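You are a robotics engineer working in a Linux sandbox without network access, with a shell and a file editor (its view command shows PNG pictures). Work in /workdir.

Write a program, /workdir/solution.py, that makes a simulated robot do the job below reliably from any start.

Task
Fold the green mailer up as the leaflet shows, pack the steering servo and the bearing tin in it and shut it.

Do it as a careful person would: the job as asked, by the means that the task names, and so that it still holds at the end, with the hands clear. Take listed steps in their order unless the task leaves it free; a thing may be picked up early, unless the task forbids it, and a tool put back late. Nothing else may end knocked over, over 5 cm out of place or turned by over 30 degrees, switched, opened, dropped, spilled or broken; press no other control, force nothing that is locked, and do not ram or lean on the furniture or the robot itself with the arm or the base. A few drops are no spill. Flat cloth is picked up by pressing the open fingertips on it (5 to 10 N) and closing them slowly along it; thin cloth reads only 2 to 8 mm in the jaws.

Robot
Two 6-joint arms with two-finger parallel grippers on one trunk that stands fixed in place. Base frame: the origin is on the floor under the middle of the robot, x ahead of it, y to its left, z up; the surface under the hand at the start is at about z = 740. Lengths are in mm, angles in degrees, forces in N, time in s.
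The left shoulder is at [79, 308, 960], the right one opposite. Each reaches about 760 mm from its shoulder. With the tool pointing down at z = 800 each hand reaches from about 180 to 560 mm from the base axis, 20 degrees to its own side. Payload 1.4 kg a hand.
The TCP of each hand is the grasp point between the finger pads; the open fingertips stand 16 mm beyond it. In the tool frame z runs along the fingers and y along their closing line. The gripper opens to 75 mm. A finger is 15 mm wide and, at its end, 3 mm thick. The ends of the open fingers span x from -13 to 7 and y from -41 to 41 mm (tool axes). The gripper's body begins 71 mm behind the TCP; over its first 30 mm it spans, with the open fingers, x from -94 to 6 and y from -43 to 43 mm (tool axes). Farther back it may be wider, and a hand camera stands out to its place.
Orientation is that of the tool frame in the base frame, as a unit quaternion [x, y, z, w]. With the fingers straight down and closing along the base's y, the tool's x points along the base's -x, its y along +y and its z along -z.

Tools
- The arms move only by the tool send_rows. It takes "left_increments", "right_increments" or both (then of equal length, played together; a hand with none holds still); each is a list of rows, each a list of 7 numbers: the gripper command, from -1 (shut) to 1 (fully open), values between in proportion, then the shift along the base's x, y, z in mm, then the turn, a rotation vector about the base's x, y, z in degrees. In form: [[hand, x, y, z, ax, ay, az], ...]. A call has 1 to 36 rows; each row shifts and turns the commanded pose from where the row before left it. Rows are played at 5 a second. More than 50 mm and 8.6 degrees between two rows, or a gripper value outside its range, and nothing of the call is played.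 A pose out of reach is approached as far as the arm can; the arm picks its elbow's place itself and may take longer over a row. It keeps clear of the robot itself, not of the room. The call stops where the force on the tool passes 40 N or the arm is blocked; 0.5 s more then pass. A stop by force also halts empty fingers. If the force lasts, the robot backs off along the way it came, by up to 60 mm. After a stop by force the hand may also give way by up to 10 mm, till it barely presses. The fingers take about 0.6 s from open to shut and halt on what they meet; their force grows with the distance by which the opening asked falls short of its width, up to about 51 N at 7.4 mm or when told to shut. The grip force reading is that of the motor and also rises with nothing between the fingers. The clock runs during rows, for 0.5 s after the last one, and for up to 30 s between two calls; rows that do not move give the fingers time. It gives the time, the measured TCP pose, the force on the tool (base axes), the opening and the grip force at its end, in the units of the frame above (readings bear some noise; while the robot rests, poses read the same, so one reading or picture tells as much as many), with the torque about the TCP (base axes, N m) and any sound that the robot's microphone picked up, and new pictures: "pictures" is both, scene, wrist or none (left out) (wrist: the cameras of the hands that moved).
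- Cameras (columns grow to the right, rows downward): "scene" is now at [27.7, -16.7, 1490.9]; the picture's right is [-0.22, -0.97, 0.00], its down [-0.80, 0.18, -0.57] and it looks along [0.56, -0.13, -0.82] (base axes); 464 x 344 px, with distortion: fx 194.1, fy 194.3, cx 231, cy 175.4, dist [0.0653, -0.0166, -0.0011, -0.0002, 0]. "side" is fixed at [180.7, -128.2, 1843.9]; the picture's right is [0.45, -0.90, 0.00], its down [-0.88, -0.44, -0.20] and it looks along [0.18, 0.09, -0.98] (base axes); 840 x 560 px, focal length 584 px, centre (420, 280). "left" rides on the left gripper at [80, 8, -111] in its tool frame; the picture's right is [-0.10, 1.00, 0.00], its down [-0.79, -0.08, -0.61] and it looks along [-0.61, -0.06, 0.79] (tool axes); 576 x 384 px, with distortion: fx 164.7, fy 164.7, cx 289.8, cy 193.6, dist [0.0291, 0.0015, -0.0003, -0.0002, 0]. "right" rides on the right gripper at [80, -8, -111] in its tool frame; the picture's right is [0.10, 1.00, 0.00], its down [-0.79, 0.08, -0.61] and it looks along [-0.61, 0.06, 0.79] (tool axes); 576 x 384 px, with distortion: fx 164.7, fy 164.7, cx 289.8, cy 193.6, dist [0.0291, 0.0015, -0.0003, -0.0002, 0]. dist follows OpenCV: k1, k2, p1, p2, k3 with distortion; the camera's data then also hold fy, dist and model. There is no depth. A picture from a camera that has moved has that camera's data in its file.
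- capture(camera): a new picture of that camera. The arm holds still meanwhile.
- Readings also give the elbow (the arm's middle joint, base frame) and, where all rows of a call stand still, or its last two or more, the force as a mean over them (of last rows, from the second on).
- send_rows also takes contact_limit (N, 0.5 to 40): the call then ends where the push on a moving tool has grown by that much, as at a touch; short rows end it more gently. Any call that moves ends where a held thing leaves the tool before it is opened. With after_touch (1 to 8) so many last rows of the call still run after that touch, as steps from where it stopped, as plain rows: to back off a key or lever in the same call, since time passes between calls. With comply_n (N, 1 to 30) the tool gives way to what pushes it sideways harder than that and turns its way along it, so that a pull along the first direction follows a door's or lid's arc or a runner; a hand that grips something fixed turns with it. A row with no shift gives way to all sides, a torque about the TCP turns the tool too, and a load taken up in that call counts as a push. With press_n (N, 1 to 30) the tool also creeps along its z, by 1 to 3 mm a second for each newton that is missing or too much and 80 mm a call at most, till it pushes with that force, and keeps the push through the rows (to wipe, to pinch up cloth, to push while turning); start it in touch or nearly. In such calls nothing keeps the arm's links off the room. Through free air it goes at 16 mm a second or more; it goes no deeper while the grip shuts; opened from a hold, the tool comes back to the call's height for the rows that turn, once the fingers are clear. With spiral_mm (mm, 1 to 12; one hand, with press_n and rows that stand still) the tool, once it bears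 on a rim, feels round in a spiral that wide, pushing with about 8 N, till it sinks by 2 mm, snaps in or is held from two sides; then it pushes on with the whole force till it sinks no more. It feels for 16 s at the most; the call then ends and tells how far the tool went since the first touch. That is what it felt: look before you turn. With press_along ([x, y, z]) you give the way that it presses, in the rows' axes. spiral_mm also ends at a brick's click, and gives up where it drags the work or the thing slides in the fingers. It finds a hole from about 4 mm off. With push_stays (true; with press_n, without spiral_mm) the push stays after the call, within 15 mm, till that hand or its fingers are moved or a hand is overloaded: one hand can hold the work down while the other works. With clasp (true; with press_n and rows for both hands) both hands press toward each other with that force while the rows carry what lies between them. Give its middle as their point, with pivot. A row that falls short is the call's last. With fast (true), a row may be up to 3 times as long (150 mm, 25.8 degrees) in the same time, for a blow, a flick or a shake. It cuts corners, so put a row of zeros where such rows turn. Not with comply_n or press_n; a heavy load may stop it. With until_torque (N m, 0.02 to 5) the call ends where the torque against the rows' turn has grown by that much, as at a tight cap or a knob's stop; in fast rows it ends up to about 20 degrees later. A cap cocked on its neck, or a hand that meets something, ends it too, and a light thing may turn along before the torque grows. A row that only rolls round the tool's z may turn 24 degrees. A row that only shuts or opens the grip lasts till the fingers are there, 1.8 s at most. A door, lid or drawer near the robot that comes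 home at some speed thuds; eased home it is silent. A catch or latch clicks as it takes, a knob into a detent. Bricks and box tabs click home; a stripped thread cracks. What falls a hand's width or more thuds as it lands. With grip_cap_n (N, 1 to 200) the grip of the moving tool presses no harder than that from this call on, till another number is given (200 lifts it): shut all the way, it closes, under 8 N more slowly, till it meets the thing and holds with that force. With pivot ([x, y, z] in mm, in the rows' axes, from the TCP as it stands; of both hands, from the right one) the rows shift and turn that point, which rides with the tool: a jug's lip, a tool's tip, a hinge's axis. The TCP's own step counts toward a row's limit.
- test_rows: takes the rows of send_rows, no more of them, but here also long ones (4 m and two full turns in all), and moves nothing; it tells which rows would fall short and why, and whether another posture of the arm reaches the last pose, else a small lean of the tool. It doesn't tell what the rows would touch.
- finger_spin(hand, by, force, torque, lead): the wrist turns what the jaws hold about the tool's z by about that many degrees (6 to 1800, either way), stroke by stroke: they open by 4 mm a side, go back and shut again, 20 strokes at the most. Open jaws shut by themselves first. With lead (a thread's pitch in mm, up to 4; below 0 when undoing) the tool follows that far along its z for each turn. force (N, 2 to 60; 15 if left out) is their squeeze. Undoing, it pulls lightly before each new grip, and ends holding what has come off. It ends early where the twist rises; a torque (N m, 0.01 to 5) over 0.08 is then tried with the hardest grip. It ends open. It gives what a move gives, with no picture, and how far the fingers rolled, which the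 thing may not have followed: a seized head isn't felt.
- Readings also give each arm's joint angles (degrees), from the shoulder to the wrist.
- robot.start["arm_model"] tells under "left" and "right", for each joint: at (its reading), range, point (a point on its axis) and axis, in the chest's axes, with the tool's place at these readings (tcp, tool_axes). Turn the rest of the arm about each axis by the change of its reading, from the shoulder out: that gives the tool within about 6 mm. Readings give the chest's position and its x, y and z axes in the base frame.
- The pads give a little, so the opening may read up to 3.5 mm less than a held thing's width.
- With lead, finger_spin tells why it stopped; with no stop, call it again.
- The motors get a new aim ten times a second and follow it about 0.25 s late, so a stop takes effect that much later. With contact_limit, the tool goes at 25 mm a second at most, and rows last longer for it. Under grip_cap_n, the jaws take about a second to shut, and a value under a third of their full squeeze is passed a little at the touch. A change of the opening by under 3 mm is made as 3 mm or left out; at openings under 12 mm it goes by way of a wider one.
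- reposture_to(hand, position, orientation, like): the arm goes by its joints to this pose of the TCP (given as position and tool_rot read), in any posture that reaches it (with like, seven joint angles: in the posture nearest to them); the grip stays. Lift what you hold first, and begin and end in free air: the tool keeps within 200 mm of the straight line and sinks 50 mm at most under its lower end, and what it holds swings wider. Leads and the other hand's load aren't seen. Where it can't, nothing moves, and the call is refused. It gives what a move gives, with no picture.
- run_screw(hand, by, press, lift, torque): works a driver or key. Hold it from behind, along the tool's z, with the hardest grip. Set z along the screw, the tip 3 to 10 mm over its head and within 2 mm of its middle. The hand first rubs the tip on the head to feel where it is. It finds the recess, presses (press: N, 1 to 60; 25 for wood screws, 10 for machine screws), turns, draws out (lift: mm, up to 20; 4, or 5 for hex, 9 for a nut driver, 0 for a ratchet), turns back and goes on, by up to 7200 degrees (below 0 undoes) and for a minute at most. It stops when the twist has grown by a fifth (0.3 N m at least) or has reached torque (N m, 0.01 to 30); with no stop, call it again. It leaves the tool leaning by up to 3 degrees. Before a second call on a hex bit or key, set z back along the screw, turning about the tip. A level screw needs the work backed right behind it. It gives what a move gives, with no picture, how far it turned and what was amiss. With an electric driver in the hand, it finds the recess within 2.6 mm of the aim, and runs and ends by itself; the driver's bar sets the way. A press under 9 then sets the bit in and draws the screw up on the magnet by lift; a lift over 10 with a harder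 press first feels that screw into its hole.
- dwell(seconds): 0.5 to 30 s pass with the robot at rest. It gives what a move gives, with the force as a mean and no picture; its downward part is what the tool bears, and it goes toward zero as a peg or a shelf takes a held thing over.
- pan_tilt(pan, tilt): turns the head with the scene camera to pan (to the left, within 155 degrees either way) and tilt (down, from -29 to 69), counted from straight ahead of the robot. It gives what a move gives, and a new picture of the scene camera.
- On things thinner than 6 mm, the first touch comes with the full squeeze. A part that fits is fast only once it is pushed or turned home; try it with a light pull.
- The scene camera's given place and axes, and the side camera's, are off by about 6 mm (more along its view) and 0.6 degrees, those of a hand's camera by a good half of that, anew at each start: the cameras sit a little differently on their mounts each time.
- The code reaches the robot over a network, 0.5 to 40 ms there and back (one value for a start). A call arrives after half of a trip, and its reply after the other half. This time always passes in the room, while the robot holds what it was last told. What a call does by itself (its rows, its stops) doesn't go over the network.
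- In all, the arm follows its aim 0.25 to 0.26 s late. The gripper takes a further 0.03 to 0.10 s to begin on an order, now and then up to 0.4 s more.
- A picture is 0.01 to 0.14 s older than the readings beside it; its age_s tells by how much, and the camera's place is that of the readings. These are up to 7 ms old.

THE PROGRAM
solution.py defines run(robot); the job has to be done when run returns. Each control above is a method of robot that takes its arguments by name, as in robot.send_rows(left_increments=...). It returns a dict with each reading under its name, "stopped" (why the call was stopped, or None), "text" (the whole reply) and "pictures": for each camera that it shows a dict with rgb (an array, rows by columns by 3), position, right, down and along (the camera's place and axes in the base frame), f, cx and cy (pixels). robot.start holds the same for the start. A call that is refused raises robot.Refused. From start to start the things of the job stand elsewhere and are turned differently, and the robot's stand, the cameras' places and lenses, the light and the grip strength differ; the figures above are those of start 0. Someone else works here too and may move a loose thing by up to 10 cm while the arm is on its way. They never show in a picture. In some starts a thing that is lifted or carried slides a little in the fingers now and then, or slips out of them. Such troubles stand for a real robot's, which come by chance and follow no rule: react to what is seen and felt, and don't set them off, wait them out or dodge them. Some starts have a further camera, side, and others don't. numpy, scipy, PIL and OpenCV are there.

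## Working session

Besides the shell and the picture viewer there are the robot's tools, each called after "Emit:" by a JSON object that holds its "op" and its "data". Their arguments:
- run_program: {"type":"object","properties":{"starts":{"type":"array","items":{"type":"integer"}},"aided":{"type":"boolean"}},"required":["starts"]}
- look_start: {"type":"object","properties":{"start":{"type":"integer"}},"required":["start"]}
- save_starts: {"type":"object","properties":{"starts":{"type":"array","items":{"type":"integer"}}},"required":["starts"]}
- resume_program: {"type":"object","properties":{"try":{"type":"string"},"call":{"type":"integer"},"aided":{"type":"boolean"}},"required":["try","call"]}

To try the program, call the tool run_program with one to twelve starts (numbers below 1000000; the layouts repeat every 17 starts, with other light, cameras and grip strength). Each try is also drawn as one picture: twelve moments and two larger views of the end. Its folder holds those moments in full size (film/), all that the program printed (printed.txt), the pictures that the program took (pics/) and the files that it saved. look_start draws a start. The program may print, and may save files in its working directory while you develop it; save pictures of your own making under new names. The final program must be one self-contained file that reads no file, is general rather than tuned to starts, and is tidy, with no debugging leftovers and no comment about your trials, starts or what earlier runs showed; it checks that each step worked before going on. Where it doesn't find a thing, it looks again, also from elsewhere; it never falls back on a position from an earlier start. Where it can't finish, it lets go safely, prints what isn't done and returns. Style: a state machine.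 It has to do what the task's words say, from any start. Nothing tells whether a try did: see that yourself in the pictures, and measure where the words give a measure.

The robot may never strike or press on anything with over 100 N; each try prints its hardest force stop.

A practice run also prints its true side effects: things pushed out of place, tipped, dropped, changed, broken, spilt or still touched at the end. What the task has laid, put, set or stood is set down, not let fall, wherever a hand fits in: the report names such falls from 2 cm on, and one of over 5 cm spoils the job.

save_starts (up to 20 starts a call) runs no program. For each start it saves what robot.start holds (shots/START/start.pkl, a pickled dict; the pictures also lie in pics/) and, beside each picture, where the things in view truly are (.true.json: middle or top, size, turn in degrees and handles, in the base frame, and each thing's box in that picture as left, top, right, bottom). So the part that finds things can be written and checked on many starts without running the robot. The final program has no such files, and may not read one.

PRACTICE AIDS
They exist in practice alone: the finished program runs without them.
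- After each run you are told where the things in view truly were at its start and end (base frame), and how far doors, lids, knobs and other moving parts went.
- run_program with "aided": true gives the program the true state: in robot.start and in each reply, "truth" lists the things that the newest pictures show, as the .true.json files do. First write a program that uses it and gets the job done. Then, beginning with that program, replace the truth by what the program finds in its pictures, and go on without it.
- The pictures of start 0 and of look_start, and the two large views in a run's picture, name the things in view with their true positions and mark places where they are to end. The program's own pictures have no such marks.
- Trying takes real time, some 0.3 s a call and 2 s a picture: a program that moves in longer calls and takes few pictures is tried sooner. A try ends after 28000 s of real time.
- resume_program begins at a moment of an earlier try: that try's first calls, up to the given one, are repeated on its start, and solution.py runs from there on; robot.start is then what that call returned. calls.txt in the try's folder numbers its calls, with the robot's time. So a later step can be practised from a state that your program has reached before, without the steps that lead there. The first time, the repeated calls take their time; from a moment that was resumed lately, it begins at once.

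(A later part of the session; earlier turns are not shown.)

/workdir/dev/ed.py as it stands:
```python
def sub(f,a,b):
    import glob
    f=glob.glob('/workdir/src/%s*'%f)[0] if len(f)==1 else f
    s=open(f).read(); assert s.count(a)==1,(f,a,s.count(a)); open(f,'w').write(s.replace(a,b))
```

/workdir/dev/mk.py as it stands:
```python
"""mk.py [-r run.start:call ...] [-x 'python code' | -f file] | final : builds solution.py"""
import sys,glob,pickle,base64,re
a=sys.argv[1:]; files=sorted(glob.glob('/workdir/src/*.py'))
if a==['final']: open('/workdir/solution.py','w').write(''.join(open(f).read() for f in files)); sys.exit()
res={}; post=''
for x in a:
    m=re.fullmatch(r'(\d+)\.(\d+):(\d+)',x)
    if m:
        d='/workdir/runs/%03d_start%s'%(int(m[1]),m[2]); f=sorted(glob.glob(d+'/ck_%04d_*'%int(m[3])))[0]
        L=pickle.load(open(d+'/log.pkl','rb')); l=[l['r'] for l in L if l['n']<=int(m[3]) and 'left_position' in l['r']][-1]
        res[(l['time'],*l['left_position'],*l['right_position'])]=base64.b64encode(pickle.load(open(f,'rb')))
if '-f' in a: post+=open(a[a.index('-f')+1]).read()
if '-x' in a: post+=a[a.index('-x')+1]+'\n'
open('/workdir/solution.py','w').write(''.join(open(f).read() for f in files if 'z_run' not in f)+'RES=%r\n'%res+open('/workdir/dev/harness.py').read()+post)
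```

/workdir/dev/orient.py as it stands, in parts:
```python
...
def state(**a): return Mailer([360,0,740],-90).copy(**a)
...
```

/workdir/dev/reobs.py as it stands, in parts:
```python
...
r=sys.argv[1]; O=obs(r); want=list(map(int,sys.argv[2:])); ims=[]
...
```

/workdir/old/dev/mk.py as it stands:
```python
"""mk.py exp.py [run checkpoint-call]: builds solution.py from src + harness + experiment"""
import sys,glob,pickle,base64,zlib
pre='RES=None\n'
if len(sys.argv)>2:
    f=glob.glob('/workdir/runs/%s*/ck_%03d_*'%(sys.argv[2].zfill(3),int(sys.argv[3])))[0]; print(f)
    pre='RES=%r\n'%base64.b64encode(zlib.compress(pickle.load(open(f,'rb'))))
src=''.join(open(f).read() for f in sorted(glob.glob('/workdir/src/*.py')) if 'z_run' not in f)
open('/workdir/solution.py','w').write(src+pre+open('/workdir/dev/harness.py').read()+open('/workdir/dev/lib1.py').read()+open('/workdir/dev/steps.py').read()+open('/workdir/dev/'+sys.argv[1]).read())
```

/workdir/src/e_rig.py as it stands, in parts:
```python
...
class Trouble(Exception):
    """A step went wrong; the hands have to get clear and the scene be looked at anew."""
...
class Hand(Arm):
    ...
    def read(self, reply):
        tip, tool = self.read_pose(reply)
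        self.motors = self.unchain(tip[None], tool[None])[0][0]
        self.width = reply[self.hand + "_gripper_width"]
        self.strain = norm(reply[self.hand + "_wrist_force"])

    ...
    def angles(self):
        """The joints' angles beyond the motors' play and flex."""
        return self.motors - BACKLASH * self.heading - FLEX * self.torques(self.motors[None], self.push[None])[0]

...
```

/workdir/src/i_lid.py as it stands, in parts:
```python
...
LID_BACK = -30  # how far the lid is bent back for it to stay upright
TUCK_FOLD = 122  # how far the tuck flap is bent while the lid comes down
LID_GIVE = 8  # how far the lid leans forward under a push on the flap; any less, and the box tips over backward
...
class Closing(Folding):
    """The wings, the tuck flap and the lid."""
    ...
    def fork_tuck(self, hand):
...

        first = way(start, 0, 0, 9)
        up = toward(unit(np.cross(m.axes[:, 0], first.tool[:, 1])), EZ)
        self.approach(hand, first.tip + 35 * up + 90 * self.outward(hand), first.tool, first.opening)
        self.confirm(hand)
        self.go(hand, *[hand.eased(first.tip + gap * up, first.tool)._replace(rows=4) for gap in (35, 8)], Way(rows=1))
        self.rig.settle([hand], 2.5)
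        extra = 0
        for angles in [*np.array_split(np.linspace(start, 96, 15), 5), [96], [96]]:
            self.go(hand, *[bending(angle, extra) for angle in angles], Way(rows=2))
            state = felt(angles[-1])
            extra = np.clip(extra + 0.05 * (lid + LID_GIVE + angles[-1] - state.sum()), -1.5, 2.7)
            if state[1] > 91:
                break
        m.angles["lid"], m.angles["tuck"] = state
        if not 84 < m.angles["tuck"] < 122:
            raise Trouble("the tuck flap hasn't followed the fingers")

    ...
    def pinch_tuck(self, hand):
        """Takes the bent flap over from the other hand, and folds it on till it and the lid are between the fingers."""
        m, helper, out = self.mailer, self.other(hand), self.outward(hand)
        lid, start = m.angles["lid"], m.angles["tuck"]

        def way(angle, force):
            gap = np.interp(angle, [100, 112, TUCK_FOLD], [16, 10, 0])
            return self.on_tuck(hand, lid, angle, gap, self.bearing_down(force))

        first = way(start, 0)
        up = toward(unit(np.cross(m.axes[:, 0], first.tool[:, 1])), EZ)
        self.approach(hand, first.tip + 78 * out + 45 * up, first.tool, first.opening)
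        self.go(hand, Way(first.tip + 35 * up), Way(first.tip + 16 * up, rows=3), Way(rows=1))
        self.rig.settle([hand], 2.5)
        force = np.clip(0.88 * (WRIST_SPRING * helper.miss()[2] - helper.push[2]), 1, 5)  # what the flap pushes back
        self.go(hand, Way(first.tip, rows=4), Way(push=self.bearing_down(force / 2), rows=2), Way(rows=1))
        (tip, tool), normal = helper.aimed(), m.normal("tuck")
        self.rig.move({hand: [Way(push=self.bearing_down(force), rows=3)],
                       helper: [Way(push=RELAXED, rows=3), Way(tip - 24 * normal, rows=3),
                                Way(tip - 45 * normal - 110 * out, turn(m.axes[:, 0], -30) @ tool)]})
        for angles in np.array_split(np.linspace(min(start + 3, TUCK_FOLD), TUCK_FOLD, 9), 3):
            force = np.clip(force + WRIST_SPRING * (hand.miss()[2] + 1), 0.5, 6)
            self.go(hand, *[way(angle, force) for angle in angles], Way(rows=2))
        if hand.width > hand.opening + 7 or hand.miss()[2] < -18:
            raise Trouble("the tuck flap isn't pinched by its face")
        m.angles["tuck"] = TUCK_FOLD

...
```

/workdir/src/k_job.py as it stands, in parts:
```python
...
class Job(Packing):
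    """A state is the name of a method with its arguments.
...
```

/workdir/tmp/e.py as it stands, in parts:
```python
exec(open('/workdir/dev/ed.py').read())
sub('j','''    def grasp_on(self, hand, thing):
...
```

```bash
cd /workdir
cp -r src old/src_148
python3 - <<'E'
exec(open('/workdir/dev/ed.py').read())
sub('i','''TUCK_FOLD = 122  #''','''TUCK_LEVEL = 87  # how far the first hand bends the tuck flap; once that slopes down, its fingers slide off
TUCK_FOLD = 122  #''')
sub('i','''[*np.array_split(np.linspace(start, 96, 15), 5), [96], [96]]:''','''[*np.array_split(np.linspace(start, TUCK_LEVEL, 12), 4), [TUCK_LEVEL], [TUCK_LEVEL]]:''')
sub('i','''            if state[1] > 91:''','''            if state[1] > TUCK_LEVEL - 5:''')
sub('i','''        if not 84 < m.angles["tuck"] < 122:''','''        if not TUCK_LEVEL - 10 < m.angles["tuck"] < TUCK_FOLD:''')
sub('i','''TUCK_FOLD), TUCK_FOLD, 9), 3):''','''TUCK_FOLD), TUCK_FOLD, 12), 4):''')
E
for s in 8103 8104 8108 8110 8111; do ls runs/148_start$s | grep _shut | head -2| tr '\n' ' '; echo; done
cat > tmp/x.py <<'E'
TRACE=('fork_tuck','pinch_tuck','lower_lid','press_lid','open_lid')
Job.TRIES['shut']=3
E
cat > tmp/sh.sh <<'E'
#!/bin/bash
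# sh.sh rundir : short trace of the shut
sed -n '/^[0-9]* shut/,$p' runs/$1/log.txt | grep -v "fork_tuck:32\|pinch_tuck:12" | sed 's/^ *//; s/_tuck//; s/_lid//; s/ r([^)]*)//; s/ t0$//; s/front=90//; s/  */ /g' | cut -c1-130
E
chmod +x tmp/sh.sh; python3 dev/mk.py 148.8103:481 -f tmp/x.py
```

```text
ck_0481_shut.pkl ck_0505_shut.pkl 
ck_0532_shut.pkl 
ck_0501_shut.pkl 
ck_0465_shut.pkl 
ck_0550_shut.pkl 
```

Emit:
{"op": "resume_program", "data": {"try": "148_start8103", "call": 481, "aided": true}}

```text
start 8103: the program ran to its end; ended at 1150 s after 48 calls; force stops 0; side effects: none; picture: runs/149_start8103/film.png
truly, at the start (base frame, mm): green mailer middle [440.0, 125.0, 741.0], turned -70.0 degrees; steering servo middle [480.0, 342.0, 750.0], turned -82.0 degrees; green mailer inside top [443.0, 126.0, 743.0], turned -70.0 degrees; bearing tin middle [435.0, -275.0, 748.0], turned -84.0 degrees; green mailer right front ear middle [400.0, -8.0, 741.0], turned to -0.0 degrees (shut 90.0, open 0.0); green mailer right wall top middle [491.0, -20.0, 741.0], turned to 0.0 degrees (shut 90.0, open 0.0); green mailer right inner wall middle [502.0, -50.0, 741.0], turned to 0.0 degrees (shut 90.0, open 0.0); green mailer front wall middle [361.0, 97.0, 741.0], turned to 0.0 degrees (shut 90.0, open 0.0); green mailer right outer wall middle [480.0, 11.0, 741.0], turned to -0.0 degrees (shut 90.0, open 0.0); green mailer right back ear middle [554.0, 48.0, 741.0], turned to 0.0 degrees (shut 90.0, open 0.0); green mailer left front ear middle [325.0, 202.0, 741.0], turned to -0.0 degrees (shut 90.0, open 0.0); green mailer left inner wall middle [377.0, 299.0, 741.0], turned to 0.0 degrees (shut 90.0, open 0.0); green mailer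 back wall middle [518.0, 153.0, 741.0], turned to -0.0 degrees (shut 90.0, open 0.0); green mailer left wall top middle [388.0, 269.0, 741.0], turned to 0.0 degrees (shut 90.0, open 0.0); green mailer left outer wall middle [399.0, 238.0, 741.0], turned to -0.0 degrees (shut 90.0, open 0.0); green mailer right lid wing middle [630.0, 86.0, 741.0], turned to 0.0 degrees (shut 90.0, open 0.0)
truly, at the end (base frame, mm): green mailer middle [387.0, 2.0, 741.0], turned -98.0 degrees; steering servo middle [399.0, 32.0, 753.0], turned -6.0 degrees; green mailer inside top [391.0, 2.0, 743.0], turned -98.0 degrees; bearing tin middle [381.0, -26.0, 751.0], turned -93.0 degrees; green mailer left front ear middle [369.0, 93.0, 770.0], turned to 89.5 degrees (shut 90.0, open 0.0); green mailer left wall top middle [400.0, 89.0, 801.0], turned to 84.6 degrees (shut 90.0, open 0.0); green mailer right wall top middle [374.0, -85.0, 801.0], turned to 80.5 degrees (shut 90.0, open 0.0); green mailer left outer wall middle [400.0, 92.0, 771.0], turned to 89.5 degrees (shut 90.0, open 0.0); green mailer right front ear middle [344.0, -80.0, 770.0], turned to 89.5 degrees (shut 90.0, open 0.0); green mailer left inner wall middle [399.0, 85.0, 772.0], turned to 94.7 degrees (shut 90.0, open 0.0); green mailer right outer wall middle [374.0, -88.0, 771.0], turned to 89.6 degrees (shut 90.0, open 0.0); green mailer left lid wing middle [399.0, 79.0, 777.0], turned to 94.6 degrees (shut 90.0, open 0.0); green mailer right inner wall middle [375.0, -81.0, 773.0], turned to 98.8 degrees (shut 90.0, open 0.0); green mailer right lid wing middle [376.0, -75.0, 777.0], turned to 93.5 degrees (shut 90.0, open 0.0); green mailer right back ear middle [403.0, -89.0, 769.0], turned to 89.5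 degrees (shut 90.0, open 0.0); green mailer left back ear middle [429.0, 84.0, 769.0], turned to 89.5 degrees (shut 90.0, open 0.0)
truly, parts that move: green mailer right front ear turns from 90 (shut) to 0 (open) degrees: -0 at the start, -15.7 to 143 on the way, 89.5 at the end; green mailer right wall top turns from 90 (shut) to 0 (open) degrees: 0 at the start, 0 to 90.4 on the way, 80.5 at the end; green mailer right inner wall turns from 90 (shut) to 0 (open) degrees: 0 at the start, 0 to 112.1 on the way, 98.8 at the end; green mailer front wall turns from 90 (shut) to 0 (open) degrees: 0 at the start, 0 to 142.1 on the way, 89.2 at the end; green mailer right outer wall turns from 90 (shut) to 0 (open) degrees: -0 at the start, -0 to 90.4 on the way, 89.6 at the end; green mailer right back ear turns from 90 (shut) to 0 (open) degrees: 0 at the start, -10.8 to 139.8 on the way, 89.5 at the end; green mailer left front ear turns from 90 (shut) to 0 (open) degrees: -0 at the start, -15.7 to 148.4 on the way, 89.5 at the end; green mailer left inner wall turns from 90 (shut) to 0 (open) degrees: 0 at the start, -0.5 to 111.1 on the way, 94.7 at the end
529 END done
```

```bash
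cd /workdir && tmp/sh.sh 149_start8103
```

```text
481 shut
488 fork:36 R(45,11,190) e(2,-0,2) F(0,5,3) w23 lid=5 tuck=50 (388,-6) -90
490 fork:36 R(45,4,180) e(2,1,2) F(0,4,4) w22 tuck=63 (388,-6) -90
492 fork:36 R(45,0,172) e(1,-0,2) F(-1,2,4) w22 lid=7 tuck=75 (388,-6) -90
494 fork:36 R(45,0,162) e(1,-0,2) F(1,1,4) w23 tuck=89 (388,-6) -90
500 pinch:15 L(-31,31,158) e(-2,-2,-4) F(1,5,2) w58 (388,-6) -90
503 pinch:22 L(-31,27,152) e(-2,-5,-3) F(-0,0,5) w58 lid=9 tuck=94 (389,-6) -89
505 pinch:22 L(-31,27,146) e(-2,-6,-3) F(-2,0,4) w58 tuck=102 (389,-6) -89
507 pinch:22 L(-31,27,142) e(-2,-5,-2) F(-1,-0,5) w51 tuck=109 (389,-6) -89
509 pinch:22 L(-31,27,138) e(-2,-1,-2) F(-1,5,4) w37 back=91 tuck=125 (388,-7) -89
511 lower:10 L(-30,4,124) e(-1,1,0) F(0,4,4) w38 lid=27 (388,-7) -89
513 lower:10 L(-30,-18,99) e(-1,-1,2) F(-1,-0,4) w39 lid=50 (387,-7) -89
515 lower:10 L(-30,-27,75) e(-1,-4,-3) F(-0,1,4) w40 lid=70 tuck=120 (388,-7) -89
517 press:8 R(44,-10,88) e(3,-6,-5) F(0,2,4) w0 lid=73 tuck=118 (388,-7) -89
519 press:14 L(-147,-11,110) e(-0,15,7) F(1,0,-3) w57 lid=70 tuck=103 (387,2) -98
521 press:17 R(40,-11,66) e(-1,1,-1) F(1,-0,10) w0 lid=91 tuck=88 (387,2) -98
(388,8) -98 e(1,-0) -0.4 
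!! 529 The mailer is folded, packed and shut.
529 END done
```

```bash
cd /workdir
cat > tmp/x.py <<'E'
TRACE=('fork_tuck','pinch_tuck','lower_lid','press_lid','open_lid')
Job.TRIES['shut']=5
def patch(job):
    low=Closing.lower_lid
    def lower_lid(self,hand):
        if self.tries['shut',]<3: raise Trouble('SABOTAGE')
        low(self,hand)
    Closing.lower_lid=lower_lid
E
python3 dev/mk.py 148.8103:481 148.8104:532 148.8108:501 148.8110:465 148.8111:550 145.8006:519 145.8007:495 -f tmp/x.py
```

```text
(no output)
```

Emit:
{"op": "resume_program", "data": {"try": "148_start8103", "call": 481, "aided": true}}

```text
start 8103: the program ran to its end; ended at 1274 s after 138 calls; force stops 0; side effects: none; picture: runs/150_start8103/film.png
truly, at the start (base frame, mm): green mailer middle [440.0, 125.0, 741.0], turned -70.0 degrees; steering servo middle [480.0, 342.0, 750.0], turned -82.0 degrees; green mailer inside top [443.0, 126.0, 743.0], turned -70.0 degrees; bearing tin middle [435.0, -275.0, 748.0], turned -84.0 degrees; green mailer right front ear middle [400.0, -8.0, 741.0], turned to -0.0 degrees (shut 90.0, open 0.0); green mailer right wall top middle [491.0, -20.0, 741.0], turned to 0.0 degrees (shut 90.0, open 0.0); green mailer right inner wall middle [502.0, -50.0, 741.0], turned to 0.0 degrees (shut 90.0, open 0.0); green mailer front wall middle [361.0, 97.0, 741.0], turned to 0.0 degrees (shut 90.0, open 0.0); green mailer right outer wall middle [480.0, 11.0, 741.0], turned to -0.0 degrees (shut 90.0, open 0.0); green mailer right back ear middle [554.0, 48.0, 741.0], turned to 0.0 degrees (shut 90.0, open 0.0); green mailer left front ear middle [325.0, 202.0, 741.0], turned to -0.0 degrees (shut 90.0, open 0.0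); green mailer left inner wall middle [377.0, 299.0, 741.0], turned to 0.0 degrees (shut 90.0, open 0.0); green mailer back wall middle [518.0, 153.0, 741.0], turned to -0.0 degrees (shut 90.0, open 0.0); green mailer left wall top middle [388.0, 269.0, 741.0], turned to 0.0 degrees (shut 90.0, open 0.0); green mailer left outer wall middle [399.0, 238.0, 741.0], turned to -0.0 degrees (shut 90.0, open 0.0); green mailer right lid wing middle [630.0, 86.0, 741.0], turned to 0.0 degrees (shut 90.0, open 0.0)
truly, at the end (base frame, mm): green mailer middle [395.0, 5.0, 741.0], turned -99.0 degrees; steering servo middle [412.0, 35.0, 753.0], turned -6.0 degrees; green mailer inside top [399.0, 4.0, 743.0], turned -99.0 degrees; bearing tin middle [393.0, -23.0, 751.0], turned -93.0 degrees; green mailer left wall top middle [409.0, 91.0, 801.0], turned to 84.6 degrees (shut 90.0, open 0.0); green mailer right wall top middle [381.0, -82.0, 801.0], turned to 80.4 degrees (shut 90.0, open 0.0); green mailer left outer wall middle [409.0, 95.0, 771.0], turned to 89.5 degrees (shut 90.0, open 0.0); green mailer left inner wall middle [408.0, 87.0, 772.0], turned to 94.7 degrees (shut 90.0, open 0.0); green mailer right outer wall middle [381.0, -85.0, 771.0], turned to 89.6 degrees (shut 90.0, open 0.0); green mailer left lid wing middle [408.0, 81.0, 777.0], turned to 94.5 degrees (shut 90.0, open 0.0); green mailer right inner wall middle [382.0, -78.0, 773.0], turned to 98.8 degrees (shut 90.0, open 0.0); green mailer right lid wing middle [384.0, -73.0, 777.0], turned to 93.5 degrees (shut 90.0, open 0.0)
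truly, parts that move: green mailer right front ear turns from 90 (shut) to 0 (open) degrees: -0 at the start, -0 to 89.5 on the way, 89.5 at the end; green mailer right wall top turns from 90 (shut) to 0 (open) degrees: 0 at the start, 0 to 80.5 on the way, 80.4 at the end; green mailer right inner wall turns from 90 (shut) to 0 (open) degrees: 0 at the start, 0 to 98.8 on the way, 98.8 at the end; green mailer front wall turns from 90 (shut) to 0 (open) degrees: 0 at the start, 0 to 90 on the way, 89.2 at the end; green mailer right outer wall turns from 90 (shut) to 0 (open) degrees: -0 at the start, -0 to 89.6 on the way, 89.6 at the end; green mailer right back ear turns from 90 (shut) to 0 (open) degrees: 0 at the start, 0 to 89.5 on the way, 89.5 at the end; green mailer left front ear turns from 90 (shut) to 0 (open) degrees: -0 at the start, -0 to 89.5 on the way, 89.5 at the end; green mailer left inner wall turns from 90 (shut) to 0 (open) degrees: 0 at the start, 0 to 94.7 on the way, 94.7 at the end
619 END done
```

Emit:
{"op": "resume_program", "data": {"try": "148_start8108", "call": 501, "aided": true}}

```text
start 8108: the program ran to its end; ended at 1319 s after 150 calls; force stops 0; side effects: none; picture: runs/151_start8108/film.png
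truly, at the start (base frame, mm): green mailer middle [246.0, -22.0, 741.0], turned -122.0 degrees; steering servo middle [349.0, 315.0, 750.0], turned -114.0 degrees; green mailer inside top [249.0, -24.0, 743.0], turned -122.0 degrees; bearing tin middle [337.0, -327.0, 748.0], turned -58.0 degrees; green mailer right back ear middle [256.0, -160.0, 741.0], turned to 0.0 degrees (shut 90.0, open 0.0); green mailer left wall top middle [328.0, 108.0, 741.0], turned to 0.0 degrees (shut 90.0, open 0.0); green mailer right lid wing middle [332.0, -196.0, 741.0], turned to 0.0 degrees (shut 90.0, open 0.0); green mailer left inner wall middle [345.0, 135.0, 741.0], turned to 0.0 degrees (shut 90.0, open 0.0); green mailer left outer wall middle [310.0, 80.0, 741.0], turned to -0.0 degrees (shut 90.0, open 0.0); green mailer back wall middle [317.0, -67.0, 741.0], turned to -0.0 degrees (shut 90.0, open 0.0); green mailer left front ear middle [236.0, 116.0, 741.0], turned to -0.0 degrees (shut 90.0, open 0.0); green mailer lid middle [386.0, -110.0, 741.0], turned to -0.0 degrees (shut 90.0, open 0.0); green mailer left back ear middle [375.0, 28.0, 741.0], turned to 0.0 degrees (shut 90.0, open 0.0); green mailer right outer wall middle [182.0, -124.0, 741.0], turned to -0.0 degrees (shut 90.0, open 0.0); green mailer right wall top middle [164.0, -152.0, 741.0], turned to 0.0 degrees (shut 90.0, open 0.0); green mailer tuck flap middle [452.0, -152.0, 741.0], turned to -0.0 degrees (shut 90.0, open 0.0)
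truly, at the end (base frame, mm): green mailer middle [397.0, 17.0, 741.0], turned -100.0 degrees; steering servo middle [414.0, 45.0, 753.0], turned 171.0 degrees; green mailer inside top [401.0, 17.0, 743.0], turned -100.0 degrees; bearing tin middle [400.0, -11.0, 751.0], turned -131.0 degrees; green mailer left front ear middle [382.0, 109.0, 770.0], turned to 89.5 degrees (shut 90.0, open 0.0); green mailer left wall top middle [412.0, 104.0, 801.0], turned to 84.7 degrees (shut 90.0, open 0.0); orange phase lead middle [603.0, -459.0, 750.0]; blue phase lead middle [604.0, 417.0, 750.0]; green mailer left outer wall middle [412.0, 107.0, 771.0], turned to 89.5 degrees (shut 90.0, open 0.0); yellow phase lead middle [603.0, 507.0, 750.0]; green mailer left inner wall middle [411.0, 100.0, 772.0], turned to 94.6 degrees (shut 90.0, open 0.0); green mailer right wall top middle [382.0, -69.0, 801.0], turned to 79.4 degrees (shut 90.0, open 0.0); green mailer left lid wing middle [411.0, 94.0, 777.0], turned to 95.2 degrees (shut 90.0, open 0.0); green mailer right outer wall middle [382.0, -72.0, 771.0], turned to 89.6 degrees (shut 90.0, open 0.0); green mailer left back ear middle [441.0, 99.0, 769.0], turned to 89.5 degrees (shut 90.0, open 0.0); green mailer right inner wall middle [383.0, -65.0, 773.0], turned to 99.8 degrees (shut 90.0, open 0.0)
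truly, parts that move: green mailer right back ear turns from 90 (shut) to 0 (open) degrees: 0 at the start, -10.6 to 140.8 on the way, 89.5 at the end; green mailer left wall top turns from 90 (shut) to 0 (open) degrees: 0 at the start, 0 to 98.3 on the way, 84.7 at the end; green mailer right lid wing turns from 90 (shut) to 0 (open) degrees: 0 at the start, 0 to 159 on the way, 94.5 at the end; green mailer left inner wall turns from 90 (shut) to 0 (open) degrees: 0 at the start, 0 to 108.5 on the way, 94.6 at the end; green mailer left outer wall turns from 90 (shut) to 0 (open) degrees: -0 at the start, -0 to 90.4 on the way, 89.5 at the end; green mailer back wall turns from 90 (shut) to 0 (open) degrees: -0 at the start, -0 to 91.3 on the way, 91.1 at the end; green mailer left front ear turns from 90 (shut) to 0 (open) degrees: -0 at the start, -18.3 to 143.9 on the way, 89.5 at the end; green mailer lid turns from 90 (shut) to 0 (open) degrees: -0 at the start, -6.7 to 91.5 on the way, 91.4 at the end
651 END done
```

Emit:
{"op": "resume_program", "data": {"try": "145_start8006", "call": 519, "aided": true}}

```text
start 8006: the program ran to its end; ended at 1317 s after 125 calls; force stops 0; side effects: none; picture: runs/152_start8006/film.png
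truly, at the start (base frame, mm): green mailer middle [246.0, -22.0, 741.0], turned -122.0 degrees; steering servo middle [349.0, 315.0, 750.0], turned -114.0 degrees; green mailer inside top [249.0, -24.0, 743.0], turned -122.0 degrees; bearing tin middle [337.0, -327.0, 748.0], turned -58.0 degrees; green mailer left wall top middle [328.0, 108.0, 741.0], turned to 0.0 degrees (shut 90.0, open 0.0); green mailer left outer wall middle [310.0, 80.0, 741.0], turned to -0.0 degrees (shut 90.0, open 0.0); green mailer left inner wall middle [345.0, 135.0, 741.0], turned to 0.0 degrees (shut 90.0, open 0.0); green mailer left front ear middle [236.0, 116.0, 741.0], turned to -0.0 degrees (shut 90.0, open 0.0); green mailer left back ear middle [375.0, 28.0, 741.0], turned to 0.0 degrees (shut 90.0, open 0.0); green mailer back wall middle [317.0, -67.0, 741.0], turned to -0.0 degrees (shut 90.0, open 0.0); green mailer right back ear middle [256.0, -160.0, 741.0], turned to 0.0 degrees (shut 90.0, open 0.0); green mailer lid middle [386.0, -110.0, 741.0], turned to -0.0 degrees (shut 90.0, open 0.0); green mailer right lid wing middle [332.0, -196.0, 741.0], turned to 0.0 degrees (shut 90.0, open 0.0); green mailer front wall middle [176.0, 23.0, 741.0], turned to 0.0 degrees (shut 90.0, open 0.0); green mailer right outer wall middle [182.0, -124.0, 741.0], turned to -0.0 degrees (shut 90.0, open 0.0); green mailer tuck flap middle [452.0, -152.0, 741.0], turned to -0.0 degrees (shut 90.0, open 0.0)
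truly, at the end (base frame, mm): green mailer middle [393.0, 8.0, 741.0], turned -99.0 degrees; steering servo middle [408.0, 33.0, 753.0], turned 174.0 degrees; green mailer inside top [397.0, 7.0, 743.0], turned -99.0 degrees; bearing tin middle [383.0, -18.0, 751.0], turned -116.0 degrees; green mailer right wall top middle [379.0, -79.0, 801.0], turned to 79.2 degrees (shut 90.0, open 0.0); green mailer left wall top middle [406.0, 95.0, 801.0], turned to 83.9 degrees (shut 90.0, open 0.0); orange phase lead middle [603.0, -459.0, 750.0]; blue phase lead middle [604.0, 417.0, 750.0]; green mailer right outer wall middle [379.0, -82.0, 771.0], turned to 89.6 degrees (shut 90.0, open 0.0); green mailer left outer wall middle [407.0, 98.0, 771.0], turned to 89.6 degrees (shut 90.0, open 0.0); yellow phase lead middle [603.0, 507.0, 750.0]; green mailer right inner wall middle [380.0, -75.0, 773.0], turned to 100.0 degrees (shut 90.0, open 0.0); green mailer left inner wall middle [406.0, 91.0, 772.0], turned to 95.4 degrees (shut 90.0, open 0.0); green mailer right lid wing middle [381.0, -69.0, 777.0], turned to 94.2 degrees (shut 90.0, open 0.0); green mailer left lid wing middle [406.0, 84.0, 777.0], turned to 95.0 degrees (shut 90.0, open 0.0)
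truly, parts that move: green mailer left wall top turns from 90 (shut) to 0 (open) degrees: 0 at the start, 0 to 83.9 on the way, 83.9 at the end; green mailer left outer wall turns from 90 (shut) to 0 (open) degrees: -0 at the start, -0 to 89.6 on the way, 89.6 at the end; green mailer left inner wall turns from 90 (shut) to 0 (open) degrees: 0 at the start, 0 to 95.4 on the way, 95.4 at the end; green mailer left front ear turns from 90 (shut) to 0 (open) degrees: -0 at the start, -0 to 89.5 on the way, 89.5 at the end; green mailer left back ear turns from 90 (shut) to 0 (open) degrees: 0 at the start, 0 to 0 on the way, 0 at the end; green mailer back wall turns from 90 (shut) to 0 (open) degrees: -0 at the start, -0 to 91.3 on the way, 91.2 at the end; green mailer right back ear turns from 90 (shut) to 0 (open) degrees: 0 at the start, 0 to 0 on the way, 0 at the end; green mailer lid turns from 90 (shut) to 0 (open) degrees: -0 at the start, -2.1 to 91.4 on the way, 91.3 at the end
644 END done
```

Emit:
{"op": "resume_program", "data": {"try": "145_start8007", "call": 495, "aided": true}}

```text
start 8007: the program ran to its end; ended at 1328 s after 183 calls; force stops 0; side effects: none; picture: runs/153_start8007/film.png
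truly, at the start (base frame, mm): green mailer middle [383.0, -140.0, 741.0], turned -120.0 degrees; steering servo middle [473.0, 240.0, 750.0], turned -125.0 degrees; green mailer inside top [386.0, -142.0, 743.0], turned -120.0 degrees; bearing tin middle [466.0, -376.0, 748.0], turned -86.0 degrees; green mailer left front ear middle [367.0, -3.0, 741.0], turned to -0.0 degrees (shut 90.0, open 0.0); green mailer left wall top middle [459.0, -7.0, 741.0], turned to 0.0 degrees (shut 90.0, open 0.0); green mailer left inner wall middle [475.0, 21.0, 741.0], turned to 0.0 degrees (shut 90.0, open 0.0); green mailer left outer wall middle [443.0, -35.0, 741.0], turned to -0.0 degrees (shut 90.0, open 0.0); green mailer front wall middle [310.0, -98.0, 741.0], turned to 0.0 degrees (shut 90.0, open 0.0); green mailer right inner wall middle [290.0, -301.0, 741.0], turned to 0.0 degrees (shut 90.0, open 0.0); green mailer left back ear middle [509.0, -84.0, 741.0], turned to 0.0 degrees (shut 90.0, open 0.0); green mailer right wall top middle [306.0, -273.0, 741.0], turned to 0.0 degrees (shut 90.0, open 0.0); green mailer right front ear middle [256.0, -195.0, 741.0], turned to -0.0 degrees (shut 90.0, open 0.0); green mailer back wall middle [455.0, -182.0, 741.0], turned to -0.0 degrees (shut 90.0, open 0.0); green mailer right outer wall middle [323.0, -244.0, 741.0], turned to -0.0 degrees (shut 90.0, open 0.0); green mailer right back ear middle [399.0, -277.0, 741.0], turned to 0.0 degrees (shut 90.0, open 0.0)
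truly, at the end (base frame, mm): green mailer middle [394.0, 9.0, 741.0], turned -101.0 degrees; steering servo middle [422.0, 31.0, 753.0], turned 168.0 degrees; green mailer inside top [398.0, 8.0, 743.0], turned -101.0 degrees; bearing tin middle [399.0, -22.0, 751.0], turned -160.0 degrees; green mailer left front ear middle [381.0, 101.0, 770.0], turned to 89.5 degrees (shut 90.0, open 0.0); green mailer left wall top middle [411.0, 95.0, 801.0], turned to 84.0 degrees (shut 90.0, open 0.0); green mailer right wall top middle [377.0, -77.0, 801.0], turned to 81.3 degrees (shut 90.0, open 0.0); green mailer left outer wall middle [412.0, 98.0, 771.0], turned to 89.6 degrees (shut 90.0, open 0.0); green mailer right front ear middle [347.0, -71.0, 770.0], turned to 89.5 degrees (shut 90.0, open 0.0); green mailer right outer wall middle [376.0, -80.0, 771.0], turned to 89.6 degrees (shut 90.0, open 0.0); green mailer left inner wall middle [411.0, 91.0, 772.0], turned to 95.2 degrees (shut 90.0, open 0.0); green mailer left lid wing middle [410.0, 85.0, 777.0], turned to 95.0 degrees (shut 90.0, open 0.0); green mailer right inner wall middle [377.0, -73.0, 773.0], turned to 97.9 degrees (shut 90.0, open 0.0); green mailer right lid wing middle [379.0, -67.0, 777.0], turned to 94.5 degrees (shut 90.0, open 0.0); green mailer right back ear middle [406.0, -83.0, 769.0], turned to 89.5 degrees (shut 90.0, open 0.0); green mailer left back ear middle [440.0, 89.0, 769.0], turned to 89.5 degrees (shut 90.0, open 0.0)
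truly, parts that move: green mailer left front ear turns from 90 (shut) to 0 (open) degrees: -0 at the start, -18.9 to 142.8 on the way, 89.5 at the end; green mailer left wall top turns from 90 (shut) to 0 (open) degrees: 0 at the start, 0 to 99.1 on the way, 84 at the end; green mailer left inner wall turns from 90 (shut) to 0 (open) degrees: 0 at the start, 0 to 108.2 on the way, 95.2 at the end; green mailer left outer wall turns from 90 (shut) to 0 (open) degrees: -0 at the start, -0 to 90.4 on the way, 89.6 at the end; green mailer front wall turns from 90 (shut) to 0 (open) degrees: 0 at the start, 0 to 143.1 on the way, 89.2 at the end; green mailer right inner wall turns from 90 (shut) to 0 (open) degrees: 0 at the start, -0.5 to 112 on the way, 97.9 at the end; green mailer left back ear turns from 90 (shut) to 0 (open) degrees: 0 at the start, -0.6 to 139.4 on the way, 89.5 at the end; green mailer right wall top turns from 90 (shut) to 0 (open) degrees: 0 at the start, -6.6 to 90.7 on the way, 81.3 at the end
678 END done
```

```bash
cd /workdir && for d in runs/15[0-3]_*; do echo == $d; tmp/sh.sh $(basename $d) | awk '/fork:36/{l=$0; next} {if(l){print l; l=""}; print}' | grep -v "^recover\|press:"; done
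```

```text
== runs/150_start8103
481 shut
494 fork:36 R(46,1,161) e(2,0,1) F(1,1,5) w23 tuck=90 (388,-6) -90
504 pinch:15 L(-31,32,159) e(-2,-1,-2) F(0,2,1) w58 (388,-6) -90
507 pinch:22 L(-31,28,154) e(-2,-5,-1) F(-0,1,4) w58 lid=10 tuck=92 (389,-6) -89
509 pinch:22 L(-31,27,147) e(-2,-6,-2) F(0,-1,5) w58 tuck=100 (389,-6) -89
511 pinch:22 L(-31,27,143) e(-2,-5,-0) F(-1,0,5) w51 tuck=108 (389,-6) -89
513 pinch:22 L(-31,27,136) e(-2,-2,-4) F(-0,5,3) w37 back=91 tuck=127 (388,-7) -89
!! 513 shut: SABOTAGE
513 recover
(388,-1) -89 e(0,-1) -0.4 lid=1(+3) tuck=65(+35)
522 shut
530 fork:36 R(44,6,155) e(0,-2,-1) F(-1,-1,-3) w23 tuck=63 (388,-5) -89
536 pinch:15 L(-29,28,151) e(-0,0,0) F(-1,0,2) w61 (388,-5) -89
539 pinch:22 L(-31,27,144) e(-2,-1,-2) F(-0,0,3) w58 tuck=53 (388,-7) -88
541 pinch:22 L(-29,30,144) e(-0,3,1) F(-0,0,3) w52 lid=-3 tuck=58 (383,-8) -87
543 pinch:22 L(-29,32,141) e(-0,6,1) F(-0,3,3) w47 lid=-5 tuck=62 (369,-9) -88 t5
545 pinch:22 L(-29,32,137) e(0,8,-0) F(1,4,2) w37 tuck=44 (366,-8) -89 t4
!! 545 shut: SABOTAGE
545 recover
(366,-3) -89 e(0,-1) -0.2 lid=-0(+1) tuck=53(+2)
554 shift 
(395,1) -90 e(0,-1) 0.4 
569 shut
583 fork:36 R(46,-2,157) e(2,-2,-3) F(-0,2,2) w22 tuck=100 (395,-4) -91
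590 pinch:15 L(-30,29,152) e(-1,-1,-4) F(0,1,2) w59 (395,-4) -91
593 pinch:22 L(-31,28,150) e(-1,-3,-1) F(-1,1,4) w59 tuck=102 (395,-4) -91
595 pinch:22 L(-31,29,145) e(-2,-2,-1) F(-1,-2,3) w56 tuck=108 (395,-4) -91
597 pinch:22 L(-30,28,142) e(-1,-1,0) F(-0,1,3) w48 tuck=113 (395,-4) -91
599 pinch:22 L(-31,28,139) e(-2,1,0) F(-0,6,3) w38 lid=7 tuck=123 (394,-4) -90
601 lower:10 L(-30,5,128) e(-1,1,4) F(-1,3,3) w38 lid=24 (394,-4) -90
603 lower:10 L(-29,-18,102) e(-0,-1,5) F(-1,1,3) w39 lid=48 (393,-4) -90
605 lower:10 L(-29,-28,75) e(0,-5,-3) F(1,0,4) w40 lid=71 tuck=116 (395,-4) -91
(396,10) -99 e(1,-0) 0.2 
!! 619 The mailer is folded, packed and shut.
619 END done
== runs/151_start8108
501 shut
519 fork:36 R(44,7,166) e(0,2,4) F(-0,2,5) w23 (404,5) -89
526 pinch:15 L(-30,41,164) e(-1,3,-0) F(1,5,3) w58 tuck=84 (404,5) -89
529 pinch:22 L(-35,47,144) e(-6,9,-14) F(-0,0,2) w58 back=91 lid=10 tuck=48 (390,0) -77
531 pinch:22 L(-36,46,140) e(-7,7,-12) F(-1,-2,2) w58 (388,0) -76
533 pinch:22 L(-36,44,134) e(-7,7,-12) F(-0,4,2) w51 (387,0) -76
535 pinch:22 L(-34,39,134) e(-5,6,-7) F(1,7,0) w38 lid=7 (386,0) -75
!! 535 shut: SABOTAGE
535 recover
(368,-4) -70 e(-1,1) 0.5 
544 shift 
(398,-0) -90 e(-0,1) -0.3 
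557 shut
571 fork:36 R(45,-10,152) e(1,2,1) F(2,-1,6) w24 tuck=92 (401,3) -89
578 pinch:15 L(-28,19,152) e(1,-3,-3) F(-1,-1,3) w59 (401,3) -89
581 pinch:22 L(-29,17,145) e(0,-6,-4) F(-0,-2,4) w59 tuck=99 (401,3) -89
583 pinch:22 L(-29,17,141) e(0,-6,-3) F(0,-0,5) w56 lid=14 tuck=105 (401,3) -89
585 pinch:22 L(-28,17,137) e(1,-6,-2) F(-0,0,4) w50 tuck=112 (401,3) -89
587 pinch:22 L(-28,19,133) e(1,-2,-2) F(1,3,5) w37 tuck=127 (399,3) -89
!! 587 shut: SABOTAGE
587 recover
(397,-1) -89 e(1,-0) 0.2 lid=4(+3) tuck=68(-2)
596 shut
609 fork:36 R(45,-7,154) e(1,3,-0) F(1,1,4) w23 tuck=93 (399,3) -89
616 pinch:15 L(-30,24,153) e(-1,-1,-2) F(-0,-0,2) w61 tuck=95 (399,3) -89
619 pinch:22 L(-29,23,150) e(0,-4,0) F(-1,0,3) w61 tuck=99 (399,3) -89
621 pinch:22 L(-29,23,145) e(-1,-3,-0) F(-0,1,3) w57 tuck=106 (399,3) -89
623 pinch:22 L(-29,22,140) e(-0,-3,-0) F(-0,1,4) w50 tuck=114 (399,3) -89
625 pinch:22 L(-30,22,135) e(-1,-1,-3) F(1,2,2) w37 tuck=128 (398,3) -88
627 lower:10 L(-29,6,125) e(-0,3,1) F(-1,4,3) w38 lid=21 tuck=130 (396,3) -88
629 lower:10 L(-29,-14,104) e(0,3,7) F(0,1,2) w39 lid=41 tuck=132 (395,3) -88
631 lower:10 L(-28,-21,83) e(1,2,5) F(-1,-1,6) w40 lid=58 (395,3) -88
633 lower:16 L(-28,-21,82) e(1,2,4) F(-0,-0,7) w40 (395,3) -88
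635 lower:16 L(-28,-22,80) e(1,1,2) F(0,-0,6) w40 lid=63 (395,3) -88
637 lower:16 L(-29,-24,75) e(0,-2,-3) F(1,-1,6) w40 lid=69 tuck=129 (395,5) -88
(394,15) -100 e(-0,2) 0.3 
!! 651 The mailer is folded, packed and shut.
651 END done
== runs/152_start8006
519 shut
534 fork:36 R(43,-1,158) e(-1,3,1) F(2,-1,7) w24 lid=11 tuck=86 (406,4) -91
542 pinch:15 L(-32,31,157) e(-3,1,-1) F(1,5,1) w59 (406,4) -91
545 pinch:22 L(-32,29,154) e(-3,-2,1) F(0,-1,6) w59 lid=16 (406,4) -90
547 pinch:22 L(-32,28,148) e(-3,-3,1) F(-1,-1,5) w56 tuck=96 (406,4) -91
549 pinch:22 L(-32,27,145) e(-3,-3,2) F(-1,-0,7) w50 back=91 tuck=105 (407,4) -91
551 pinch:22 L(-32,22,137) e(-3,-5,-1) F(0,5,4) w38 tuck=118 (407,4) -91
!! 551 shut: SABOTAGE
551 recover
(410,1) -91 e(-0,0) -0.4 lid=6(+3) tuck=63(+34)
560 shut
569 fork:36 R(43,-3,153) e(-1,-1,1) F(-0,-2,-2) w23 tuck=57 (407,4) -90
576 pinch:15 L(-29,19,151) e(-0,-1,1) F(-1,-2,3) w61 (407,4) -90
579 pinch:22 L(-30,20,144) e(-1,-1,-2) F(-1,-0,2) w61 tuck=50 (405,2) -89
581 pinch:22 L(-29,20,140) e(-0,-0,-1) F(-0,1,2) w55 (405,2) -89
583 pinch:22 L(-28,23,139) e(1,4,2) F(-1,0,2) w49 lid=1 (400,1) -89
585 pinch:22 L(-28,26,136) e(1,8,2) F(1,3,3) w38 lid=-2 tuck=43 (392,3) -90 t1
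!! 585 shut: SABOTAGE
585 recover
(395,-0) -91 e(0,-0) -0.3 lid=2(+1) tuck=50(+3)
594 shut
608 fork:36 R(44,-2,158) e(-0,2,0) F(3,-0,5) w23 tuck=93 (392,3) -90
615 pinch:15 L(-31,31,157) e(-2,1,-1) F(-0,1,2) w58 (392,3) -90
618 pinch:22 L(-32,28,148) e(-3,-3,-4) F(0,-1,5) w59 tuck=103 (393,3) -90
620 pinch:22 L(-32,28,144) e(-3,-3,-3) F(-1,1,4) w56 tuck=108 (393,3) -90
622 pinch:22 L(-32,25,139) e(-3,-4,-3) F(-1,1,4) w50 lid=11 tuck=115 (393,3) -90
624 pinch:22 L(-32,25,136) e(-3,-1,-2) F(1,5,3) w38 tuck=126 (391,2) -90
626 lower:10 L(-31,3,124) e(-2,-0,0) F(-0,3,3) w38 lid=27 (391,2) -90
628 lower:10 L(-30,-17,101) e(-1,-0,4) F(0,2,3) w39 lid=48 (391,2) -90
630 lower:10 L(-30,-26,75) e(-1,-3,-3) F(-1,-1,5) w40 lid=69 tuck=124 (391,2) -90
(395,6) -100 e(-0,1) -0.0 
!! 644 The mailer is folded, packed and shut.
644 END done
== runs/153_start8007
495 shut
508 fork:36 R(45,-7,154) e(1,-1,-1) F(3,-0,7) w24 tuck=92 (399,-3) -91
515 pinch:15 L(-30,24,151) e(-1,-1,-5) F(-1,-1,2) w60 tuck=95 (399,-3) -91
518 pinch:22 L(-30,22,148) e(-1,-4,-2) F(-0,-0,5) w60 (400,-4) -91
520 pinch:22 L(-30,21,143) e(-1,-5,-2) F(-1,1,5) w57 lid=15 tuck=102 (400,-3) -91
522 pinch:22 L(-29,20,140) e(-0,-5,-1) F(-0,0,4) w50 tuck=108 (401,-4) -91
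524 pinch:22 L(-29,22,135) e(-0,-1,-2) F(0,3,3) w39 tuck=122 (401,-3) -91
!! 524 shut: SABOTAGE
524 recover
(401,-1) -92 e(-1,0) 0.0 lid=5(+2) tuck=62(+22)
533 shut
549 fork:36 R(43,-1,161) e(-1,2,3) F(0,2,3) w23 (401,-1) -92
558 pinch:15 L(-30,24,162) e(-1,0,3) F(-1,1,1) w58 (401,-1) -92
561 pinch:22 L(-31,22,151) e(-2,-3,-2) F(-0,-3,2) w58 lid=11 tuck=96 (401,-1) -91
563 pinch:22 L(-31,21,147) e(-2,-5,0) F(-0,-2,3) w58 tuck=99 (401,-1) -91
565 pinch:22 L(-31,21,142) e(-2,-4,1) F(0,-1,4) w51 tuck=106 (402,-1) -91
567 pinch:22 L(-29,20,135) e(-0,-2,-1) F(-0,3,1) w39 tuck=124 (399,-2) -91
!! 567 shut: SABOTAGE
567 recover
(399,-1) -91 e(1,-0) -0.6 lid=5(+3) tuck=61(+1)
576 shut
589 fork:36 R(45,-15,147) e(1,-4,-6) F(1,-0,3) w23 tuck=101 (398,0) -91
596 pinch:15 L(-31,16,145) e(-2,-2,-4) F(-1,-1,1) w59 (398,0) -91
599 pinch:22 L(-32,16,144) e(-3,-3,-0) F(-0,-0,3) w59 tuck=93 (398,0) -91
601 pinch:22 L(-31,22,143) e(-2,3,3) F(0,0,5) w55 lid=2 tuck=102 (394,0) -91
603 pinch:22 L(-30,29,142) e(-1,11,5) F(-1,1,5) w51 lid=-2 tuck=111 (387,-1) -91 t3
605 pinch:22 L(-29,33,141) e(0,17,7) F(-1,3,7) w50 tuck=114 (387,-1) -91 t5
!! 605 shut: the tuck flap isn't pinched by its face
605 recover
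(379,6) -96 e(1,0) -0.3 lid=3(+2) tuck=67(+1)
614 shift 
(396,0) -91 e(0,0) -0.0 
627 shut
640 fork:36 R(44,-8,154) e(-0,-1,-2) F(-0,1,5) w23 tuck=95 (396,1) -90
647 pinch:15 L(-31,25,154) e(-2,1,-1) F(-1,1,2) w59 (396,1) -90
650 pinch:22 L(-32,24,149) e(-3,-2,-0) F(0,-0,3) w59 tuck=100 (396,1) -90
652 pinch:22 L(-32,25,145) e(-3,-1,1) F(-0,0,3) w56 tuck=106 (396,1) -90
654 pinch:22 L(-31,24,142) e(-2,-1,2) F(-0,0,3) w49 tuck=112 (396,1) -90
656 pinch:22 L(-32,24,137) e(-3,2,-0) F(-1,3,3) w36 tuck=126 (395,1) -90
658 lower:10 L(-31,7,126) e(-2,3,2) F(-0,5,2) w38 lid=22 tuck=128 (394,1) -90
660 lower:10 L(-30,-15,102) e(-1,2,5) F(-1,2,3) w40 lid=44 (393,0) -90
662 lower:10 L(-28,-24,79) e(1,-1,1) F(-2,-0,6) w40 lid=65 (393,0) -90
664 lower:16 L(-28,-24,77) e(1,-2,-1) F(-0,-1,6) w40 lid=67 (393,0) -90
(395,10) -102 e(1,1) -0.8 
!! 678 The mailer is folded, packed and shut.
678 END done
```

```bash
cd /workdir
diff -r old/src_148 src; grep -n "^def \|^class " src/d_sight.py; sed -n '/^def recognise/,/^def [a-z_]*(/p' src/d_sight.py; sed -n '/^def search_crease/,/^def [a-z_]*(/p' src/d_sight.py
```

```text
diff -r old/src_148/i_lid.py src/i_lid.py
3a4
> TUCK_LEVEL = 87  # how far the first hand bends the tuck flap; once that slopes down, its fingers slide off
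150c151
<         for angles in [*np.array_split(np.linspace(start, 96, 15), 5), [96], [96]]:
---
>         for angles in [*np.array_split(np.linspace(start, TUCK_LEVEL, 12), 4), [TUCK_LEVEL], [TUCK_LEVEL]]:
154c155
<             if state[1] > 91:
---
>             if state[1] > TUCK_LEVEL - 5:
157c158
<         if not 84 < m.angles["tuck"] < 122:
---
>         if not TUCK_LEVEL - 10 < m.angles["tuck"] < TUCK_FOLD:
185c186
<         for angles in np.array_split(np.linspace(min(start + 3, TUCK_FOLD), TUCK_FOLD, 9), 3):
---
>         for angles in np.array_split(np.linspace(min(start + 3, TUCK_FOLD), TUCK_FOLD, 12), 4):
6:def washed(brightness):
11:class View:
78:def sample(image, pixels):
82:def cover(mailer, view):
93:def decoys_in(view, mailer):
99:def silhouette(mailer, view):
119:def find_outline(view, pixels, normals, reach):
137:def robust_step(jacobian, misses, scale, spread, drift):
147:def camera_jacobian(view, places, gradient):
153:def place_camera(mailer, view, reaches, shift, tilt):
173:def levers(mailer, panels, places, creases):
186:def track(mailer, views, creases=(), reaches=(20, 14, 10, 6, 4, 3, 3)):
214:def agreement(mailer, views):
227:def search_place(mailer, views):
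240:def search_creases(mailer, views, creases):
250:def recognise(guesses, views, doubtful, fixed):
258:def share_seen(mailer, views):
265:def top_view(view, image, grid):
270:def level_grid(xs, ys, height, pitch):
274:def stencil(outlines, pitch, half):
282:def find_blank(view):
297:class Table:
314:class Thing:
353:def things_to_pack():
def recognise(guesses, views, doubtful, fixed):
    """The mailer as the views show it, from the best of these guesses. Doubtful creases may be at any angle."""
    found = [search_place(search_creases(search_place(guess, views), views, doubtful), views) for guess in guesses]
    best = found[np.argmax([agreement(mailer, views) - 900 * rank for rank, mailer in enumerate(found)])]
    free = [name for name in CREASES if best.is_raised(name) and name not in fixed and "top" not in name]
    return track(best, views, free, (8, 6, 4, 3, 3))


def share_seen(mailer, views):
def search_creases(mailer, views, creases):
    """Tries these creases at every angle. Each keeps its angle unless another agrees clearly better."""
    expected = mailer.angles
    for name in creases * 2:
        options = [mailer] + [mailer.copy(**{name: angle}) for angle in range(0, 91, 6)]
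        doubt = 70 if mailer.is_raised(name) else 200
        mailer = max(options, key=lambda m: agreement(m, views) - doubt * abs(m.angles[name] - expected[name]) ** 0.5)
    return mailer


def recognise(guesses, views, doubtful, fixed):
```

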